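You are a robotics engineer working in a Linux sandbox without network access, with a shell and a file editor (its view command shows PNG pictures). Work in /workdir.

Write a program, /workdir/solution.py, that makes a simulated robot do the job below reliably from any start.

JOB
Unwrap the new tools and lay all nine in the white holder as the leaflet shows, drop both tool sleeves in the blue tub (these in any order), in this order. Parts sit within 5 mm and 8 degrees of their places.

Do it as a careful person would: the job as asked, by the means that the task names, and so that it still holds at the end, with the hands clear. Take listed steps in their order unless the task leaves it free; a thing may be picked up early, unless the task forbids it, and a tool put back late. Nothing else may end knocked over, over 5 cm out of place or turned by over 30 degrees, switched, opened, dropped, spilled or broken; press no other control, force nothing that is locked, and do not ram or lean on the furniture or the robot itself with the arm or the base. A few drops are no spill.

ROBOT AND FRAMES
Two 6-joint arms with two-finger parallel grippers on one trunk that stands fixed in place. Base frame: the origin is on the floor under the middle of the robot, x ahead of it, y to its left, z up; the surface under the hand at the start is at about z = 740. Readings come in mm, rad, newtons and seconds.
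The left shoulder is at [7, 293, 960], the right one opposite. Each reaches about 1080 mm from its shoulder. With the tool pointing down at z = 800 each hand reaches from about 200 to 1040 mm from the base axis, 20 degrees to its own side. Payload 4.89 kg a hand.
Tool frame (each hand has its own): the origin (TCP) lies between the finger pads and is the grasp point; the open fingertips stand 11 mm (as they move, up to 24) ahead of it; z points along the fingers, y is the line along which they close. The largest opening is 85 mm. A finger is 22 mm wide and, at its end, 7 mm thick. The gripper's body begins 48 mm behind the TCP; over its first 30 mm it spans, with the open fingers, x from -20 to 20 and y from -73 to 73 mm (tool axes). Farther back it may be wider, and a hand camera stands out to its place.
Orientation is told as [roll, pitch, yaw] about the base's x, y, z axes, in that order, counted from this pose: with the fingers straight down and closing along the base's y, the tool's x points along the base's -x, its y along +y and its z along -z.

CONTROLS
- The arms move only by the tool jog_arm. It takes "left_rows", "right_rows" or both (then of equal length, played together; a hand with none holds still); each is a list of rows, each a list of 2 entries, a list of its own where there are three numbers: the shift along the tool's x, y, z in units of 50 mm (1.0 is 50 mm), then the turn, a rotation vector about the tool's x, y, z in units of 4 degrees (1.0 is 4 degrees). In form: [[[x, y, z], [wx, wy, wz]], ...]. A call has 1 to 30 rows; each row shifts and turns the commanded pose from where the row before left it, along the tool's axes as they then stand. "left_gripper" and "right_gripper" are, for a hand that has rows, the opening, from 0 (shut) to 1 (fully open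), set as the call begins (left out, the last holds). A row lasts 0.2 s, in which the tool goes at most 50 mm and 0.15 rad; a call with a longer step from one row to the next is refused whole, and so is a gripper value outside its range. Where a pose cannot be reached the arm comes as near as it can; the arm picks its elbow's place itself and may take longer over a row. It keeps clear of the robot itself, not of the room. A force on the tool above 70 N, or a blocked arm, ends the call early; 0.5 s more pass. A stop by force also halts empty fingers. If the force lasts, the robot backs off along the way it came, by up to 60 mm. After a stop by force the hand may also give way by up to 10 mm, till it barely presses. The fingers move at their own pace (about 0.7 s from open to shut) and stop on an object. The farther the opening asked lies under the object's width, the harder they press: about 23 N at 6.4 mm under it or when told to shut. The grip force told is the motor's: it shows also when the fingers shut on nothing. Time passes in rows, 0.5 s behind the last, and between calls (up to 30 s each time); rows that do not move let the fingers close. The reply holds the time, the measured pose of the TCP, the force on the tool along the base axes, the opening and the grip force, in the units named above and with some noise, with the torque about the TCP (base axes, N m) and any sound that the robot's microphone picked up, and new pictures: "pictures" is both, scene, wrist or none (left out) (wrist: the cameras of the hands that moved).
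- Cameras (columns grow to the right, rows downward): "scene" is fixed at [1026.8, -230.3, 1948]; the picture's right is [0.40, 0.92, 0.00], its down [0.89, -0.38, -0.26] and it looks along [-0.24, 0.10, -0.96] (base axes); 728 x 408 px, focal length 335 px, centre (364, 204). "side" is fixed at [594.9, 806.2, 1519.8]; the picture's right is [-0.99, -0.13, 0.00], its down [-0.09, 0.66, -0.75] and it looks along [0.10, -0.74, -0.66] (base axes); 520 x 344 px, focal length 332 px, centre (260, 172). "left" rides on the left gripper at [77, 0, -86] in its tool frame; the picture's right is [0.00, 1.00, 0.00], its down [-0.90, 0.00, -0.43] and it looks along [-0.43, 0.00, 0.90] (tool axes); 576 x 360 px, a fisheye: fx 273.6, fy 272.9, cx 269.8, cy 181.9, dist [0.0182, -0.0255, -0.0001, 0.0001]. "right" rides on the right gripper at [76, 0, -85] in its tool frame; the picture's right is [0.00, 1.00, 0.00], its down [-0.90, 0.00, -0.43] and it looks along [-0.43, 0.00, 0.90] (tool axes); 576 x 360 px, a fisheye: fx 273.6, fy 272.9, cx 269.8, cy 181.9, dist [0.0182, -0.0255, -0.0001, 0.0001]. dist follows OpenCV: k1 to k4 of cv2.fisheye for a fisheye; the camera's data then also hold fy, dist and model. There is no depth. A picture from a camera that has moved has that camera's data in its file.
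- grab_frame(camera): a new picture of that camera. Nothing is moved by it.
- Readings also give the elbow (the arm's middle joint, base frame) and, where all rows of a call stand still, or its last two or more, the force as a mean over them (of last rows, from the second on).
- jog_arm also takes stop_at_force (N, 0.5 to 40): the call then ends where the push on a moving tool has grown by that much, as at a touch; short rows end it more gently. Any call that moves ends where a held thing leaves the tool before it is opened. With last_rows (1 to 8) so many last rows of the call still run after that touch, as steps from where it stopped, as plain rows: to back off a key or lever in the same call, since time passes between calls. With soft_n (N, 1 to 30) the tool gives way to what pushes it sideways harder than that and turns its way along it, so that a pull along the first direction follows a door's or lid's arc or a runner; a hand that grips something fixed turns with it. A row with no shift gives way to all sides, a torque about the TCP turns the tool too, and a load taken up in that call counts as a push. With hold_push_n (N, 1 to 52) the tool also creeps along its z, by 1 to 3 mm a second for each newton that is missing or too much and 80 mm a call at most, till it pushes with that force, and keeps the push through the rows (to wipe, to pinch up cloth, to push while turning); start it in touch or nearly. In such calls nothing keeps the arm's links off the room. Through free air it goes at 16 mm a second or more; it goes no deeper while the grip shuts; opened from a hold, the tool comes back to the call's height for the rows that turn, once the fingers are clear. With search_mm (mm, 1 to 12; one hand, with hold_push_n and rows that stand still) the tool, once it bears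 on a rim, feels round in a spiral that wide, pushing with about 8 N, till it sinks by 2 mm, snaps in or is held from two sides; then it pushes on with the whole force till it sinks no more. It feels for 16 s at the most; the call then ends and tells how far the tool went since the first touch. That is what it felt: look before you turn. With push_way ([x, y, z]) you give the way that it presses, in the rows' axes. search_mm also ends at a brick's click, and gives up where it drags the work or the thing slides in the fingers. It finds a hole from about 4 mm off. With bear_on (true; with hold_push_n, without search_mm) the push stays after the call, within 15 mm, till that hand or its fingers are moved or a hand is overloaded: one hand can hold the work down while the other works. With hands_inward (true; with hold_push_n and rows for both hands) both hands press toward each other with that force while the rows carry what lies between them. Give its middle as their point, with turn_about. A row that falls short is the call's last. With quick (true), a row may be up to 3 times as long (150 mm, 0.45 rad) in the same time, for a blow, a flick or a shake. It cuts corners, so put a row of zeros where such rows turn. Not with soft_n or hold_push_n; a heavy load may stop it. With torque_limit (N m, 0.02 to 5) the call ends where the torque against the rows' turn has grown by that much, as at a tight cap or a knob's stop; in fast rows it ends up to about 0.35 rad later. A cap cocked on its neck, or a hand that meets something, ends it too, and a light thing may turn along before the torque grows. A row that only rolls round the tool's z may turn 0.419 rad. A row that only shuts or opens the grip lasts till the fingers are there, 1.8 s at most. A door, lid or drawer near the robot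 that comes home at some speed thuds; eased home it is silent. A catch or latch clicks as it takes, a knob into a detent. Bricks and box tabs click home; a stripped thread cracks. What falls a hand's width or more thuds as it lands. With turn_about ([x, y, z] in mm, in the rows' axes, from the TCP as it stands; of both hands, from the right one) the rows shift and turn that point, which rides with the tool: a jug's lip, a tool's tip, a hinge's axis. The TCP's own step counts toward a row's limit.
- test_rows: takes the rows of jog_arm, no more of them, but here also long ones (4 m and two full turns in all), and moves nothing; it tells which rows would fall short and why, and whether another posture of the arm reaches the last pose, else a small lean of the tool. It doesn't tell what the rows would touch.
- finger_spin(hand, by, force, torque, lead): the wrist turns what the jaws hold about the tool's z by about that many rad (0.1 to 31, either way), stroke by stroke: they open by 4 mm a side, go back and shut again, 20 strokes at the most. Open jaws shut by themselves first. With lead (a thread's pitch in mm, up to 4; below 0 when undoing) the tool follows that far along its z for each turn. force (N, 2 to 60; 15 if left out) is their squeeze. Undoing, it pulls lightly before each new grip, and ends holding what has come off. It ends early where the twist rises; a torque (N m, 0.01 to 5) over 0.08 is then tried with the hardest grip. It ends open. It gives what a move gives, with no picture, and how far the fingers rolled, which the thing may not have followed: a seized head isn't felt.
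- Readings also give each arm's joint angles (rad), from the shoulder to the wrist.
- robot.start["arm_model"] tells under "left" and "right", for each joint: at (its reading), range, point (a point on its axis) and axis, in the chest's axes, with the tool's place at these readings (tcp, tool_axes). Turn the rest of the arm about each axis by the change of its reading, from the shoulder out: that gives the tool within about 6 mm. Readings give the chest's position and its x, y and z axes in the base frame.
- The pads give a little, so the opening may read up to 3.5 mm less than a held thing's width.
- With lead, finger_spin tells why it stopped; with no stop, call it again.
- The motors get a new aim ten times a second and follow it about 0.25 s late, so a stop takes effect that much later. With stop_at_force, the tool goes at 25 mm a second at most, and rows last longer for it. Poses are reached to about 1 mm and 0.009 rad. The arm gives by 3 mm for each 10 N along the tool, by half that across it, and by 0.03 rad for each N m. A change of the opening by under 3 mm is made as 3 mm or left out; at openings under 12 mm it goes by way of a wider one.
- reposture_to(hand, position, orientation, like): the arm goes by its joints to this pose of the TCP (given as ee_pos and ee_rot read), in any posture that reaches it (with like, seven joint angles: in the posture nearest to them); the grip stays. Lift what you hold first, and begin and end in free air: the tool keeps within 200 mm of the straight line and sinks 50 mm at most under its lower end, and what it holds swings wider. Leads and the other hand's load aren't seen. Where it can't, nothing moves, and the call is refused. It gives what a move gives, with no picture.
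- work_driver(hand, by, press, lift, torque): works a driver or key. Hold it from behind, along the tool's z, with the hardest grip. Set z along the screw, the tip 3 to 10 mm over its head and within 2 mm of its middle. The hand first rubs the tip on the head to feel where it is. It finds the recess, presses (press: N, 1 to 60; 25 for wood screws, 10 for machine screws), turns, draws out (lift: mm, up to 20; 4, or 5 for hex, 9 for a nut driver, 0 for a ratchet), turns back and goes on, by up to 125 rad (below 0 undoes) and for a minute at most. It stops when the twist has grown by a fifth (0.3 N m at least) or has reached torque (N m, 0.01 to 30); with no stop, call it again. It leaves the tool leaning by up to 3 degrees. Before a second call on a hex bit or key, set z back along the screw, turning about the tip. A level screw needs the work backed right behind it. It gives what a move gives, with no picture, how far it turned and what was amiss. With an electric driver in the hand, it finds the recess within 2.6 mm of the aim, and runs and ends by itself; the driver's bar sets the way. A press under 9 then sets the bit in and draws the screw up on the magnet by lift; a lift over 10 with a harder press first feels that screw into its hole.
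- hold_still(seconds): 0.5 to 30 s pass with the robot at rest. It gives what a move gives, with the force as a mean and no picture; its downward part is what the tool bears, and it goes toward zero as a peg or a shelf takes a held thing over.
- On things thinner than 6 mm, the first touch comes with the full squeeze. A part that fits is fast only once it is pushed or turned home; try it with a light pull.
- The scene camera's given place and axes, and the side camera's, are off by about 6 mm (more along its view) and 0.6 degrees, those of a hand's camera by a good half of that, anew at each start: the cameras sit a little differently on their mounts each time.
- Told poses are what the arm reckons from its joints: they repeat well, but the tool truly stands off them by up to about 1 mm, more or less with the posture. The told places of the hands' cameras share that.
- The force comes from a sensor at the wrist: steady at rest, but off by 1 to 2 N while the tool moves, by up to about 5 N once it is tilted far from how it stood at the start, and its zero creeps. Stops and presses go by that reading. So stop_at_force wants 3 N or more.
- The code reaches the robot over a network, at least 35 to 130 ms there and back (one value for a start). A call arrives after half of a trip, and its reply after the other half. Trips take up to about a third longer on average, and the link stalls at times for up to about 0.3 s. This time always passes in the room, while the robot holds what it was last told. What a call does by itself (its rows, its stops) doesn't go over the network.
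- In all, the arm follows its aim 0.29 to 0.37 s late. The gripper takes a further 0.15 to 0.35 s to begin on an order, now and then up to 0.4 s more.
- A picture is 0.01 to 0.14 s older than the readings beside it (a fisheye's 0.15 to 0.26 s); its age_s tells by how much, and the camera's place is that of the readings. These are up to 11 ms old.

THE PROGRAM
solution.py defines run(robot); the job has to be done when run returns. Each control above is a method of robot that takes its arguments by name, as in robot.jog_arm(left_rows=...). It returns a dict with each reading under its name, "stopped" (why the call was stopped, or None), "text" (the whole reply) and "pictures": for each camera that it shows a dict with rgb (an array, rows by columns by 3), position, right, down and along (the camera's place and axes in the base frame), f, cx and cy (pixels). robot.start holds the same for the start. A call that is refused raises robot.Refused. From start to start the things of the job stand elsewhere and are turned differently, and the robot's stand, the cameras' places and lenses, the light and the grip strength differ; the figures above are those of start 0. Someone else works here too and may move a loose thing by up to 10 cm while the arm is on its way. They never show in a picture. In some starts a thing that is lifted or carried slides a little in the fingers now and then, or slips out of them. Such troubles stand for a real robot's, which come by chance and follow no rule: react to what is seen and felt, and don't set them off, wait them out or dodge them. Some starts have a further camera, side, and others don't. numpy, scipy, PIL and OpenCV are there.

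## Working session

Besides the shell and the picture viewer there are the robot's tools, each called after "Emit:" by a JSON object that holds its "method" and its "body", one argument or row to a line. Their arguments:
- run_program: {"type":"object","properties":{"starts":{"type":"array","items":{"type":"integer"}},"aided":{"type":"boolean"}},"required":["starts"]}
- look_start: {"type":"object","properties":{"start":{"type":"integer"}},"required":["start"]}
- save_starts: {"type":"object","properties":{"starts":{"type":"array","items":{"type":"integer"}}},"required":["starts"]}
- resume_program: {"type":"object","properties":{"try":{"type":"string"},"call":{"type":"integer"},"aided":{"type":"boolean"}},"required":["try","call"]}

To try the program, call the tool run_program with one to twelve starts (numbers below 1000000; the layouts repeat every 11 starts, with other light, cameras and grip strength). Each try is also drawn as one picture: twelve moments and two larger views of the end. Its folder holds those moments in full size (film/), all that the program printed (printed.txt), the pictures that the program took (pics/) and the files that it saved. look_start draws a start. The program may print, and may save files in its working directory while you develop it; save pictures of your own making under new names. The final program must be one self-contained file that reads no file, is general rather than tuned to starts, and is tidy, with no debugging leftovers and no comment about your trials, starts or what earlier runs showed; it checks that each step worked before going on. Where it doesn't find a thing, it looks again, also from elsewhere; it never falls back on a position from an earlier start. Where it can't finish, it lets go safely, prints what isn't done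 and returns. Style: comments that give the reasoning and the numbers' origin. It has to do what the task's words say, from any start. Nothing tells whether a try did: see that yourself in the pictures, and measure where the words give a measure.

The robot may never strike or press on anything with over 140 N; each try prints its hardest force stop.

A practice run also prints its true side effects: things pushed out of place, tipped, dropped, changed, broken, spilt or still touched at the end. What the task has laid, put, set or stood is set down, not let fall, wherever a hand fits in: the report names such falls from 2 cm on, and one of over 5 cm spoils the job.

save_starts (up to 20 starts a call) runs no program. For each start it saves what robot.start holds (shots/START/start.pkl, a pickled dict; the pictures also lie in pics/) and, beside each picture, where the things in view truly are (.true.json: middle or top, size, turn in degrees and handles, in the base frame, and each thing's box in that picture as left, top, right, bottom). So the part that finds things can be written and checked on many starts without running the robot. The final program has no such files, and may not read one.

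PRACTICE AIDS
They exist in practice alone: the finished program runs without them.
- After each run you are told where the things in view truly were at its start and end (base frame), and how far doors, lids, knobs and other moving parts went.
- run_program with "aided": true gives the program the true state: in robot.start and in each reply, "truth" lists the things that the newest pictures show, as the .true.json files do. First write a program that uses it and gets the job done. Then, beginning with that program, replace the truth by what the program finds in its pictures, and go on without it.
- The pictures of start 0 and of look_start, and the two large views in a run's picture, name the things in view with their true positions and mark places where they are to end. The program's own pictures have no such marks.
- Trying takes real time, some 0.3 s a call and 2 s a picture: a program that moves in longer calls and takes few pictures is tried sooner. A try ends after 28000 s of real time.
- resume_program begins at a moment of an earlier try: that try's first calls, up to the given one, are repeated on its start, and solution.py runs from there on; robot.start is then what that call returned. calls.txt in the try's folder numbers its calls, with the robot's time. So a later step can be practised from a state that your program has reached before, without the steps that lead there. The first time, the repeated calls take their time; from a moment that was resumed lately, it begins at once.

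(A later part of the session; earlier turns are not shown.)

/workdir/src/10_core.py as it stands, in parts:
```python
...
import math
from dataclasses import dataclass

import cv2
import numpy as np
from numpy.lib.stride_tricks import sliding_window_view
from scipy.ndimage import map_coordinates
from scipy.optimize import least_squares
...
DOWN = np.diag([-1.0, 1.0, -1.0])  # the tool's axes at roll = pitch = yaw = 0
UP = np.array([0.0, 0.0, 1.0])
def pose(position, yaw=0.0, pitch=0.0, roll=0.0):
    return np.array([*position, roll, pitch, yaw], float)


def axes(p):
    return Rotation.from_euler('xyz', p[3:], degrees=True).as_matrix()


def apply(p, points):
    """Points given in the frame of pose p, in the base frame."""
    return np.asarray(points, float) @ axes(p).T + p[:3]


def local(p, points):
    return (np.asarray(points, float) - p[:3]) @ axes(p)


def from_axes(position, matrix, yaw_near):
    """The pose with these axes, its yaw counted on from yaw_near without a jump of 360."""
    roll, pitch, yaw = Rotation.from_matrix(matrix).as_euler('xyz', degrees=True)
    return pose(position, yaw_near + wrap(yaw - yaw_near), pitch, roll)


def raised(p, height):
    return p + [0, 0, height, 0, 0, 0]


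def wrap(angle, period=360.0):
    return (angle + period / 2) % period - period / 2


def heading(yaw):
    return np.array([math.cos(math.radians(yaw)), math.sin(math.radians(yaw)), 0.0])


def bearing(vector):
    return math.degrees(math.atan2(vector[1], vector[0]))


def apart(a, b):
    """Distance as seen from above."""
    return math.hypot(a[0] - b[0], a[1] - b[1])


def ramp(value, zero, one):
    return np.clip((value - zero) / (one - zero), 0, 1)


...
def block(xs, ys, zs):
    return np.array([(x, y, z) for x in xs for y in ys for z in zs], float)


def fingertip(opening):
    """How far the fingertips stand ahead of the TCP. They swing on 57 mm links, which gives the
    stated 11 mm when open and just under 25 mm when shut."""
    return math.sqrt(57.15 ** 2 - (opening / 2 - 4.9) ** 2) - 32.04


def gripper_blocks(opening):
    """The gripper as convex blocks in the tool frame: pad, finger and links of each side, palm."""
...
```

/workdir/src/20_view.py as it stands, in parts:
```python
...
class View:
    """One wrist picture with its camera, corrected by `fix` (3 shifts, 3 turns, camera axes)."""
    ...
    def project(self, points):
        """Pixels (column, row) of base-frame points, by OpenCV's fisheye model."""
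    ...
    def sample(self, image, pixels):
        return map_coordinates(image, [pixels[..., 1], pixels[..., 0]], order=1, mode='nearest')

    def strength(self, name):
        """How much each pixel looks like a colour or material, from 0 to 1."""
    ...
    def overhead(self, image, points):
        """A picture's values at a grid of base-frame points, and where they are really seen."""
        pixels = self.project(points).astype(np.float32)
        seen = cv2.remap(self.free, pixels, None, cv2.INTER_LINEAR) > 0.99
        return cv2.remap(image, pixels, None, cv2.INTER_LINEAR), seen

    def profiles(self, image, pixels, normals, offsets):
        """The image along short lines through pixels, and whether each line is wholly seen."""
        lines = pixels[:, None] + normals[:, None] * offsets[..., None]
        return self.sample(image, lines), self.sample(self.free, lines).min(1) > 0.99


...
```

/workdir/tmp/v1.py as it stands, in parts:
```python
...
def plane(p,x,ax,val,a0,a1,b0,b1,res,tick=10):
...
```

```bash
cd /workdir
python3 - <<'E'
p='src/10_core.py'; s=open(p).read()
s=s.replace('''def raised(''','''def compose(p, q):
    """Pose q, given in the frame of pose p, in the base frame."""
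    return from_axes(apply(p, q[:3]), axes(p) @ axes(q), p[5] + q[5])


def inverse(p):
    return from_axes(local(p, np.zeros(3)), axes(p).T, -p[5])


def level(p):
    return pose(p[:3], p[5])


def raised(''')
open(p,'w').write(s)
E
cat > src/40_parts.py <<'E'


# ----------------------------------------------------------------------------------------------
# The parts. A part's frame lies in the middle of its box, with x from the handle to the head.
# Shapes were measured in close pictures; each is a list of (look, corners of a convex piece).
# A piece without a look is not measured: a ferrule mirrors the room, a brush's head is ragged.
# ----------------------------------------------------------------------------------------------

@dataclass
class Kind:
    shape: list
    size: tuple          # length, width, height
    rest: tuple          # the height of its middle over the table, and its pitch, as it lies there
    period: int = 360    # the turn after which it looks the same
    mark: tuple = None   # a piece whose colour must show too, lest something else be taken for it
    shaded: list = None  # its shape in the hand's shadow, where that needs another look
    grip: tuple = ()     # where the fingertips end on it (x, z)
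    width: float = 0     # what the fingers read there
    opening: float = 0   # the opening with which they come down


def oval(x, z, length, width, count=24):
    angle = np.linspace(0, 2 * math.pi, count, endpoint=False)
    return np.stack([x + length * np.cos(angle), width * np.sin(angle), z + 0 * angle], 1)


def loft(look, sections):
    return [(look, np.vstack(pair)) for pair in zip(sections, sections[1:])]


def flat(look, thickness, sections):
    """A flat bar through sections given as (x, half width) or (x, half width, height)."""
    return loft(look, [block([x], (-y, y), sum(z) + np.array([-0.5, 0.5]) * thickness)
                       for x, y, *z in sections])


def pot_brush(colour):
    handle = [oval(0, x, radius, radius, 16)[:, ::-1] for x, radius in
              ((-88, 9.3), (-60, 9.3), (-30, 9.2), (0, 8.3), (20, 7.4), (25, 5))]
    head = np.vstack([oval(62.5, -13, 34, 34), oval(62.5, 0, 41, 41), oval(62.5, 13, 34, 34)])
    return Kind(loft(colour, handle) + [(None, head)], (205, 80, 33), (14, -4),
                mark=('bristle', head), grip=(0, -11), width=18, opening=42)


def basting_brush(colour):
    handle = ((-72.5, 3), (-69, 6.5), (-62, 8.8), (-52, 9.5), (-35, 8.2), (-20, 6.8), (-10, 6.8),
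              (-4, 10), (2, 17), (9, 20.6), (26, 21))
    ferrule = flat(None, 12, ((26, 21.5), (44, 21.5)))
    bristles = flat('yellow', 9, ((44, 21), (74, 21)))
    return Kind(flat(colour, 11, handle) + ferrule + bristles, (147, 43, 12), (6, 0),
                mark=bristles[0], grip=(-18, -4.5), width=19.7, opening=36)


def ladle():
    handle = ((-108.5, 3, 17.5), (-103, 7.8, 17.5), (-90, 10, 17), (-60, 8.5, 14.5),
              (-30, 6.4, 10.5), (0, 5, 6), (30, 4.5, 0.5), (49, 7.8, -3))
    bowl = [oval(75.5, z, radius, radius) for z, radius in ((-2, 28.3), (-11, 23), (-19, 10))]
    return Kind(flat('steel', 3, handle) + [('steel', np.vstack(bowl))], (212, 56, 40), (6, -13),
                grip=(-3, -4), width=11, opening=36)


def vegetable_brush():
    top = np.vstack([oval(0, 4, 36, 22.3), oval(0, 11, 35, 21.5)])
    whole = np.vstack([oval(0, -11, 38.5, 24), oval(0, -1, 38.5, 24), oval(0, 12, 36, 22)])
    # The fingertips stay 8.5 mm over its underside, clear of a pocket's 7 mm walls.
    return Kind([('tips', top)], (77, 48, 24), (12, 0), 180, mark=('teal', whole),
                shaded=[('scrub', whole)], grip=(0, -3.5), width=46.4, opening=62)


def tub():
    def rim(z, length, width):
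        return np.vstack([oval(0, z, 14, 14, 12) + corner for corner in
                          block((14 - length, length - 14), (14 - width, width - 14), [0])])
    outer = np.vstack([rim(37.5, 135, 70), rim(-37.5, 131, 66)])
    ends = [outer[outer[:, 0] * side > 0] for side in (-1, 1)]
    # The middle is cut into short pieces, since a fisheye bends long edges.
    middle = [np.vstack([block([x], (-70, 70), [37.5]), block([x], (-66, 66), [-37.5])])
              for x in np.linspace(-121, 121, 7)]
    return Kind(loft('tub', [ends[0], *middle, ends[1]]), (270, 140, 75), (37.5, 0), 180)


def sleeve(sections):
    """A sleeve, from its closed tip to its mouth. It bulges up to 32 mm over the table."""
    length, width = 2 * np.array(sections[-1])
    return Kind(flat('film', 4, sections), (length, width, 52), (6, 0), opening=70)


POT_BRUSHES = ('orange pot brush', 'blue pot brush', 'green pot brush')
BASTING_BRUSHES = ('red basting brush', 'cream basting brush')
VEGETABLE_BRUSHES = ('vegetable brush 1', 'vegetable brush 2', 'vegetable brush 3')
SLEEVES = {'long sleeve': ('ladle',), 'short sleeve': BASTING_BRUSHES}  # and what each can hold
KINDS = {
    **{name: pot_brush(name.split()[0]) for name in POT_BRUSHES},
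    **{name: basting_brush(name.split()[0]) for name in BASTING_BRUSHES},
    **dict.fromkeys(VEGETABLE_BRUSHES, vegetable_brush()),
    'ladle': ladle(),
    'tub': tub(),
    'long sleeve': sleeve(((-120, 4), (-108, 13.5), (-96, 19.5), (-84, 22.5), (-20, 22.5),
                           (40, 22.5), (60, 35), (72, 38), (120, 39))),
    'short sleeve': sleeve(((-89, 2), (-77, 9), (-65, 15), (-53, 17.5), (-9, 17.5), (7, 26),
                            (19, 29), (89, 29.5))),
}

# Where the leaflet shows each part, in its order: the part's middle in the holder's frame. Heads
# are centred in their rings, the other brushes between their stops and walls.
PLACES = {
    **{name: (x - 62.5, y, 16) for name, (x, y, _) in zip(POT_BRUSHES, RINGS)},
    'ladle': (-7.3, RINGS[3][1], 20.5),
    **{name: (27.2, y, 13) for name, y in zip(BASTING_BRUSHES, (-120, -181))},
    **{name: (x, -245.5, 12) for name, x in zip(VEGETABLE_BRUSHES, (89, 0, -89))},
}


# ----------------------------------------------------------------------------------------------
# Finding a part: a rough search from above, then a fit of its outline
# ----------------------------------------------------------------------------------------------

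STEP = 2.0  # of the search's grid


def mosaic(views, look, area):
    """A look over a grid of points, less its usual level, as a mean of all views that see it."""
    total, count = np.zeros(area.shape[:2]), 0
    for view in views:
        values, seen = view.overhead(view.strength(look), area)
        if seen.any():
            total, count = total + (values - np.median(values[seen])) * seen, count + seen
    return (total / np.maximum(count, 1)).astype(np.float32)


def contrast_kernel(pieces, turned, half):
    """Weights that give the mean inside the pieces less the mean of a band just outside."""
    inside = np.zeros((2 * half + 1,) * 2, np.uint8)
    for corners in pieces:
        cells = (apply(turned, corners)[:, 1::-1] / STEP + half) * 16
        cv2.fillConvexPoly(inside, cv2.convexHull(cells.astype(np.int32)), 1, shift=4)
    disc = cv2.getStructuringElement(cv2.MORPH_ELLIPSE, (3, 3))
    band = cv2.dilate(inside, disc, iterations=5) - cv2.dilate(inside, disc, iterations=2)
    return (inside / inside.sum() - band / band.sum()).astype(np.float32)


def search(views, kind, area):
    """Rough poses of a kind of part as (score, pose), best first. `area` is a grid of points."""
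    look = kind.shape[0][0]
    layers = [(mosaic(views, look, area), [corners for own, corners in kind.shape if own == look])]
    if kind.mark:
        layers.append((mosaic(views, kind.mark[0], area), [kind.mark[1]]))
    half = math.ceil((math.hypot(*kind.size[:2]) / 2 + 12) / STEP)
    frame_yaw = bearing(area[1, 0] - area[0, 0])
    best, yaws = np.zeros(area.shape[:2], np.float32), np.zeros(area.shape[:2])
    for yaw in range(0, kind.period, 5):
        turned = pose((0, 0, 0), yaw - frame_yaw, kind.rest[1])
        score, *mark = (cv2.filter2D(scene, -1, contrast_kernel(pieces, turned, half), borderType=0)
                        for scene, pieces in layers)
        if mark:  # a vegetable brush shows just a sliver of its base
            score = score * ramp(mark[0], 0.005, 0.03) * (0.7 + 0.3 * mark[0])
        yaws[score > best] = yaw
        best = np.maximum(best, score)
    found = []
    while len(found) < 8 and best.max() > 0.2:
        row, column = np.unravel_index(best.argmax(), best.shape)
        found.append((float(best.max()), pose(area[row, column], yaws[row, column], kind.rest[1])))
        cv2.circle(best, (int(column), int(row)), round(0.8 * kind.size[1] / STEP), 0, -1)
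    return found


def outline(view, shape, at, look):
    """Points every 4 pixels along the outline of a shape's pieces with one look: where they lie
    on the part, and their outward directions in the picture."""
    hulls, cover = [], np.zeros(view.grey.shape, np.uint8)
    for own, corners in shape:
        pixels = view.project(apply(at, corners)).astype(np.float32)
        order = cv2.convexHull(pixels, returnPoints=False)[:, 0]
        cv2.fillConvexPoly(cover, (pixels[order] * 16).astype(np.int32), 1, shift=4)
        if own == look:
            hulls.append((corners[order], pixels[order]))
    points, normals, cover = [], [], cover.astype(np.float32)
    for corners, pixels in hulls:
        sides = np.roll(pixels, -1, 0) - pixels
        lengths = np.linalg.norm(sides, axis=1) + 1e-6
        ends = np.cumsum(lengths)
        marks = np.arange(0, ends[-1], 4.0)
        i = np.searchsorted(ends, marks)
        share = (1 - (ends[i] - marks) / lengths[i])[:, None]
        outward = (sides[:, ::-1] * [1, -1] / lengths[:, None])[i]
        keep = view.sample(cover, pixels[i] + share * sides[i] + 2.5 * outward) < 0.5
        points.append((corners[i] + share * (np.roll(corners, -1, 0) - corners)[i])[keep])
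        normals.append(outward[keep])
    return np.vstack(points), np.vstack(normals)


def outer_peak(rows):
    """For each entry, the highest entry of its row that lies five or more steps farther out."""
    highest = np.maximum.accumulate(rows[:, ::-1], 1)[:, ::-1]
    return np.pad(highest[:, 5:], ((0, 0), (0, 5)))


def measure_outline(view, shape, at, look, slack):
    """Looks for the part's edge within `slack` mm of each outline point. Returns the points, the
    pixels and directions of the edges found, and how many points were in sight at all."""
    points, normals = outline(view, shape, at, look)
    pixels = view.project(apply(at, points))
    reach = max(2.0, slack * view.picture['f'] / np.linalg.norm(at[:3] - view.origin))
    offsets = np.arange(-reach - 3, reach + 3.1, 0.5)
    image = 2 * np.log(view.grey + 15) if look == 'steel' else view.strength(look)
    values, seen = view.profiles(image, pixels, normals, offsets[None])
    means = sliding_window_view(values, 5, axis=1).mean(2)
    fall, where = means[:, :-6] - means[:, 6:], offsets[5:-5]
    if look == 'steel':  # of its many edges, bright or dark, the outermost is the outline
        fall = abs(fall) / (1 + 10 * (outer_peak(abs(fall)) > 0.4))
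    best = (fall * (1 - 0.3 * abs(where) / reach)).argmax(1).clip(1, len(where) - 2)
    before, peak, after = (fall[np.arange(len(best)), best + k] for k in (-1, 0, 1))
    curve = np.minimum(before - 2 * peak + after, -1e-3)
    shift = where[best] + 0.25 * np.clip((before - after) / curve, -2, 2)
    found = seen & (peak > 0.25)
    return points[found], (pixels + normals * shift[:, None])[found], normals[found], seen.sum()


def fit(views, shape, guess, spread, slack):
    """Fits a shape's outline to the views. `spread` tells how far it may be off the guess: along,
    across, up, in roll, pitch and yaw. Returns the pose, and the share of the outline in sight
    that agrees within 1.5 pixels (a glimpse of under 40 points counts as 40)."""
    looks = sorted({look for look, _ in shape if look})
    state, spread, frame = np.zeros(6), np.array(spread, float), axes(level(guess))

    def unpack(state):
        change = state * spread
        return guess + np.r_[frame @ change[:3], change[3:]]

    for limit in (slack, slack, slack / 2, min(slack, 2.5), min(slack, 2.0)):
        found = [(view, *measure_outline(view, shape, unpack(state), look, limit))
                 for view in views for look in looks]

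        def misses(state):
            at = unpack(state)
            return np.concatenate([((view.project(apply(at, points)) - pixels) * normals).sum(1)
                                   for view, points, pixels, normals, _ in found] + [state] * 4)

        # The solver's first step is as long as its starting point, so that must not be near 0.
        loss = 'soft_l1' if limit > 2.5 else 'cauchy'
        state = least_squares(lambda x: misses(x - 1), state + 1, loss=loss, max_nfev=10).x - 1
    agree = (abs(misses(state)[:-24]) < 1.5).sum()
    return unpack(state), agree / max(40, sum(in_sight for *_, in_sight in found))
E
cat > src/50_arm.py <<'E'


# ----------------------------------------------------------------------------------------------
# An arm
# ----------------------------------------------------------------------------------------------

class Trouble(Exception):
    """A step did not work. The caller frees the hand, looks again and tries anew."""


class Arm:
    # From arm_model: the tool's length, the wrist's middle link and its offset from the arm's
    # plane. The two long links add up to 817 mm; 805 leaves the elbow slightly bent.
    TOOL, WRIST, OFFSET, SPAN = 242.0, 100.0, 127.0, 805.0
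    TURN = 170.0  # the last joint's range is 175 degrees either way

    def __init__(self, robot, side):
        self.robot, self.side = robot, side
        self.sign = 1 if side == 'left' else -1
        self.shoulder = (np.array(robot.start['chest position'])
                         + robot.start['arm_model'][side]['point'][0])
        self.fix, self.white = np.zeros(6), np.ones(3)
        self.holder = None  # as this arm measures it; the two arms' reckonings differ a little
        self.shut = False
        self.read(robot.start)

    def read(self, reply):
        """Keeps the readings. The yaw counts whole turns as the wrist does, so that a move
        between two poses never winds it past its stop."""
        joints = reply[f'{self.side}_joint angles']
        wound = self.sign * math.degrees(joints[-1] - joints[0])
        roll, pitch, yaw = np.degrees(reply[f'{self.side}_ee_rot'])
        self.pose = pose(reply[f'{self.side}_ee_pos'], wound + wrap(yaw - wound), pitch, roll)
        self.width = reply[f'{self.side}_width']
        return reply

    @property
    def table(self):
        return self.holder[2] - PLATE_THICKNESS

    def stretch(self, tool):
        """For a tool pose: the distance that the two long links span, and the arm's bearing."""
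        back = axes(tool)[:, 2]
        wrist = tool[:3] + self.TOOL * back - self.shoulder
        aside = math.asin(min(1, self.OFFSET / math.hypot(*wrist[:2])))
        swing = bearing(wrist) + self.sign * math.degrees(aside)
        normal = heading(swing + 90)
        link = np.cross(normal, back)
        link *= self.WRIST / np.linalg.norm(link)
        return np.linalg.norm(wrist - link + self.sign * self.OFFSET * normal), swing

    def reaches(self, tool):
        span, swing = self.stretch(tool)
        return span <= self.SPAN and abs(tool[5] - swing) <= self.TURN

    def drawn_in(self, tool):
        """The pose, moved toward the shoulder as far as the arm needs to reach it."""
        inward = np.r_[heading(bearing(self.shoulder - tool[:3])), 0, 0, 0]
        while self.stretch(tool)[0] > self.SPAN and apart(tool, self.shoulder) > 400:
            tool = tool + 4 * inward
        return tool

    def leaning(self, tool):
        """The pose, with the tool leant outward as far as the arm needs to reach it."""
        axis = heading(self.stretch(tool)[1] - 90)
        for angle in range(0, 62, 2):
            turn = Rotation.from_rotvec(angle * axis, degrees=True).as_matrix()
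            leant = from_axes(tool[:3], turn @ axes(tool), tool[5])
            if self.stretch(leant)[0] <= self.SPAN:
                break
        return leant

    def wound(self, tool, period=360):
        """The pose with the yaw, of those `period` apart, that winds the wrist least."""
        swing = self.stretch(tool)[1]
        return np.r_[tool[:5], swing + np.clip(wrap(tool[5] - swing, period), -180, 180)]

    def jog(self, rows, opening, **options):
        if opening is not None:
            options[f'{self.side}_gripper'] = min(opening / 85, 1.0)
            self.shut = opening == 0
        return self.read(self.robot.jog_arm(**{f'{self.side}_rows': rows}, **options))['stopped']

    def rows(self, targets, step):
        """Straight lines through the targets, in rows of at most `step` mm and 8 degrees."""
        rows, start = [], self.pose
        for target in targets:
            change = target - start
            count = math.ceil(max(np.linalg.norm(change[:3]) / step,
                                  np.linalg.norm(change[3:]) / 7.5, 1))
            frames = [axes(start + change * i / count) @ DOWN for i in range(count + 1)]
            for before, after in zip(frames, frames[1:]):
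                turn = Rotation.from_matrix(before.T @ after).as_rotvec(degrees=True)
                rows.append([(change[:3] @ before / count / 50).tolist(), (turn / 4).tolist()])
            start = target
        return rows

    def move(self, *targets, opening=None, step=40.0):
        rows = self.rows(targets, step)
        for first in range(0, len(rows), 30):
            stopped = self.jog(rows[first:first + 30], opening)
            if stopped:
                raise Trouble(f'the {self.side} arm stopped: {stopped}')

    def feel(self, target, force=4.0):
        """Goes slowly to a pose, or until a touch. Returns how far short of it the tool stands."""
        rows = self.rows([target], 4.5)
        for first in range(0, len(rows), 30):
            if self.jog(rows[first:first + 30], None, stop_at_force=force):
                break
        return np.linalg.norm(self.pose[:3] - target[:3])

    def grip(self, opening):
        self.jog([[[0, 0, 0], [0, 0, 0]]], opening)

    def travel(self, target, opening=None):
        """Goes up, across and down. 130 mm over the table, the fingers clear the tub's rim."""
        height = max(self.table + 130, target[2])
        up, across = raised(self.pose, height - self.pose[2]), raised(target, height - target[2])
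        ways = ([up] if height > self.pose[2] + 3 else []) + [across]
        ways += [target] if height > target[2] else []
        self.move(*map(self.drawn_in, ways), opening=opening)

    def look(self):
        """A picture lags by up to 0.26 s, so the arm first rests for longer than that."""
        self.read(self.robot.hold_still(seconds=0.5))
        return self.view(self.robot.grab_frame(camera=self.side))

    def view(self, reply):
        return View(reply['pictures'][self.side], self.pose, self.width, self.fix, self.white)
E
cat > src/60_plan.py <<'E'


# ----------------------------------------------------------------------------------------------
# Planning grips and ways. An obstacle is a box: (pose of its top's middle, length, width).
# ----------------------------------------------------------------------------------------------

def box(kind, at):
    return raised(level(at), kind.size[2] / 2), *kind.size[:2]


def fixtures(holder):
    """What stands fixed at the holder: its plate with the walls, the ladle's cradle (the highest
    fitting), and the leaflet, whose sheet leans back from 250 mm ahead of the plate's middle."""
    return [(raised(holder, WALL_HEIGHT), 2 * PLATE[0], 2 * PLATE[1]),
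            (compose(holder, pose((-64, RINGS[3][1], 42))), 6, 34),
            (compose(holder, pose((370, 270, 260))), 200, 430)]


def headroom(points, boxes, margin):
    """How far a cloud of points (or each of several) must rise to clear all boxes by a margin."""
    rise = np.full(points.shape[:-1], -np.inf)
    for top, length, width in boxes:
        x, y, z = np.moveaxis(local(top, points), -1, 0)
        over = (abs(x) < length / 2 + margin) & (abs(y) < width / 2 + margin)
        rise = np.maximum(rise, np.where(over, margin - z, -np.inf))
    return rise.max(-1)


def cloud(pieces):
    """Points all over convex pieces: their corners, and points on the lines between them."""
    share = np.linspace(0, 0.5, 3)[:, None, None, None]
    points = np.vstack([(c * share + c[:, None] * (1 - share)).reshape(-1, 3) for c in pieces])
    return points[np.unique((points / 4).round(), axis=0, return_index=True)[1]]


@cache
def hand_cloud(opening):
    """The gripper with its camera and wrist, in the frame of the tool's pose."""
    camera, wrist = block((55, 102), (-24, 24), (-115, -68)), block(*[(-45, 45)] * 2, (-260, -100))
    return cloud(gripper_blocks(opening) + [camera, wrist]) @ DOWN


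@cache
def part_cloud(name):
    kind = KINDS[name]
    return cloud([corners[::1 + len(corners) // 25] for _, corners in kind.shaded or kind.shape])


@dataclass
class Grip:
    tool: np.ndarray  # the tool's pose as the fingers close
    width: float
    opening: float


def grip_at(arm, kind, at, turn=0, pitch=0, roll=0):
    """A grip with the hand turned from the part's direction and leant; across a turn of 90
    degrees it spans the part's length. The fingertips stay 1.2 mm over the table."""
    width, opening = (kind.width, kind.opening) if turn % 180 == 0 else (kind.size[0] - 1.5, 85)
    tips = apply(at, (kind.grip[0], 0, 0)) + kind.grip[1] * UP
    tool = arm.wound(pose(tips, at[5] + turn, pitch, roll))
    tool = compose(tool, pose(fingertip(width) * UP))
    lowest = min(apply(tool, hand_cloud(w))[:, 2].min() for w in (width, opening))
    return Grip(raised(tool, max(0, arm.table + 1.2 - lowest)), width, opening)


def is_free(arm, tool, opening, boxes, margin=4.0):
    """Whether the hand fits in there, and can reach it and rise from it."""
    return (arm.reaches(tool) and arm.reaches(raised(tool, 50))
            and headroom(apply(tool, hand_cloud(opening)), boxes, margin) <= 0)


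def upright_grip(arm, kind, at, boxes, margin=4.0):
    """The grip for laying a part in the holder: straight down, the camera over the handle."""
    grips = [grip_at(arm, kind, at, turn) for turn in range(0, 360, kind.period)]
    grips = [grip for grip in grips if is_free(arm, grip.tool, grip.opening, boxes, margin)]
    return min(grips, key=lambda grip: abs(grip.tool[5]), default=None)


def other_grips(arm, kind, at, boxes):
    """Grips for a part that is out of reach, cramped or awkwardly turned, the plainest first.
    Pitch leaves the pads flat on the part and so counts for less than roll."""
    turns = (0, 180, 90, 270) if kind.size[0] < 80 else (0, 180)
    choices = product(turns, range(-48, 49, 8), range(-15, 16, 5))
    for turn, pitch, roll in sorted(choices, key=lambda c: c[0] % 180 / 4 + abs(c[1]) + 3 * abs(c[2])):
        grip = grip_at(arm, kind, at, turn, pitch, roll)
        if is_free(arm, grip.tool, grip.opening, boxes):
            yield grip


def free_spots(arm, name, at, boxes):
    """Places on the table near a part, from which it could be taken upright, the nearest first."""
    kind, steps = KINDS[name], range(-280, 281, 40)
    choices = product(steps, steps, (0, -45, 45))
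    for x, y, turn in sorted(choices, key=lambda c: math.hypot(*c)):
        spot = pose((at[0] + x, at[1] + y, arm.table + kind.rest[0]), at[5] + turn, kind.rest[1])
        points = apply(spot, part_cloud(name))
        inside = local(arm.holder, points)
        # The table ends 180 mm short of the plate's middle and 610 mm to either side of it.
        if (inside[:, 0].min() > -160 and abs(inside[:, 1]).max() < 580
                and headroom(points, boxes, 18) <= 0):
            grip = upright_grip(arm, kind, spot, boxes, 14)
            if grip and arm.stretch(grip.tool)[0] < arm.SPAN - 30:
                yield spot


def carry_way(arm, name, held, end, boxes):
    """Tool poses that carry a part to over the pose `end`. A part may slip out at any time, so it
    is kept low: 42 mm over the table, which clears all that lies loose there, and higher only
    over higher things. Of a straight way and two round a corner, the lowest is taken."""
    points = np.vstack([apply(held, part_cloud(name)), hand_cloud(round(arm.width))])
    start, ways = arm.pose, []
    for share in ((0.5, 0.5), (0, 1), (1, 0)):
        corner = start + (end - start) * np.r_[share, [0.5] * 4]
        way = np.vstack([np.linspace(a, b, 2 + int(max(apart(a, b) / 18, abs(a - b)[3:].max() / 6)))
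                         [:-1] for a, b in ((start, corner), (corner, end))] + [end])
        clouds = np.array([apply(tool, points) for tool in way])
        heights = way[:, 2] + np.maximum(headroom(clouds, boxes, 9),
                                         arm.table + 42 - clouds[..., 2].min(1))
        way[:, 2] = maximum_filter1d(heights, 5)  # up early and down late: the arm cuts corners
        ways.append(way)
    return min(ways, key=lambda way: way[:, 2].max() + 0.5 * len(way))
E
python3 - <<'E'
p='/workdir/src/10_core.py'; s=open(p).read()
s=s.replace("from dataclasses import dataclass\n","from dataclasses import dataclass\nfrom functools import cache\nfrom itertools import islice, product\n").replace("import map_coordinates","import map_coordinates, maximum_filter1d")
open(p,'w').write(s)
E
python3 -V
```

```text
Python 3.13.15
```

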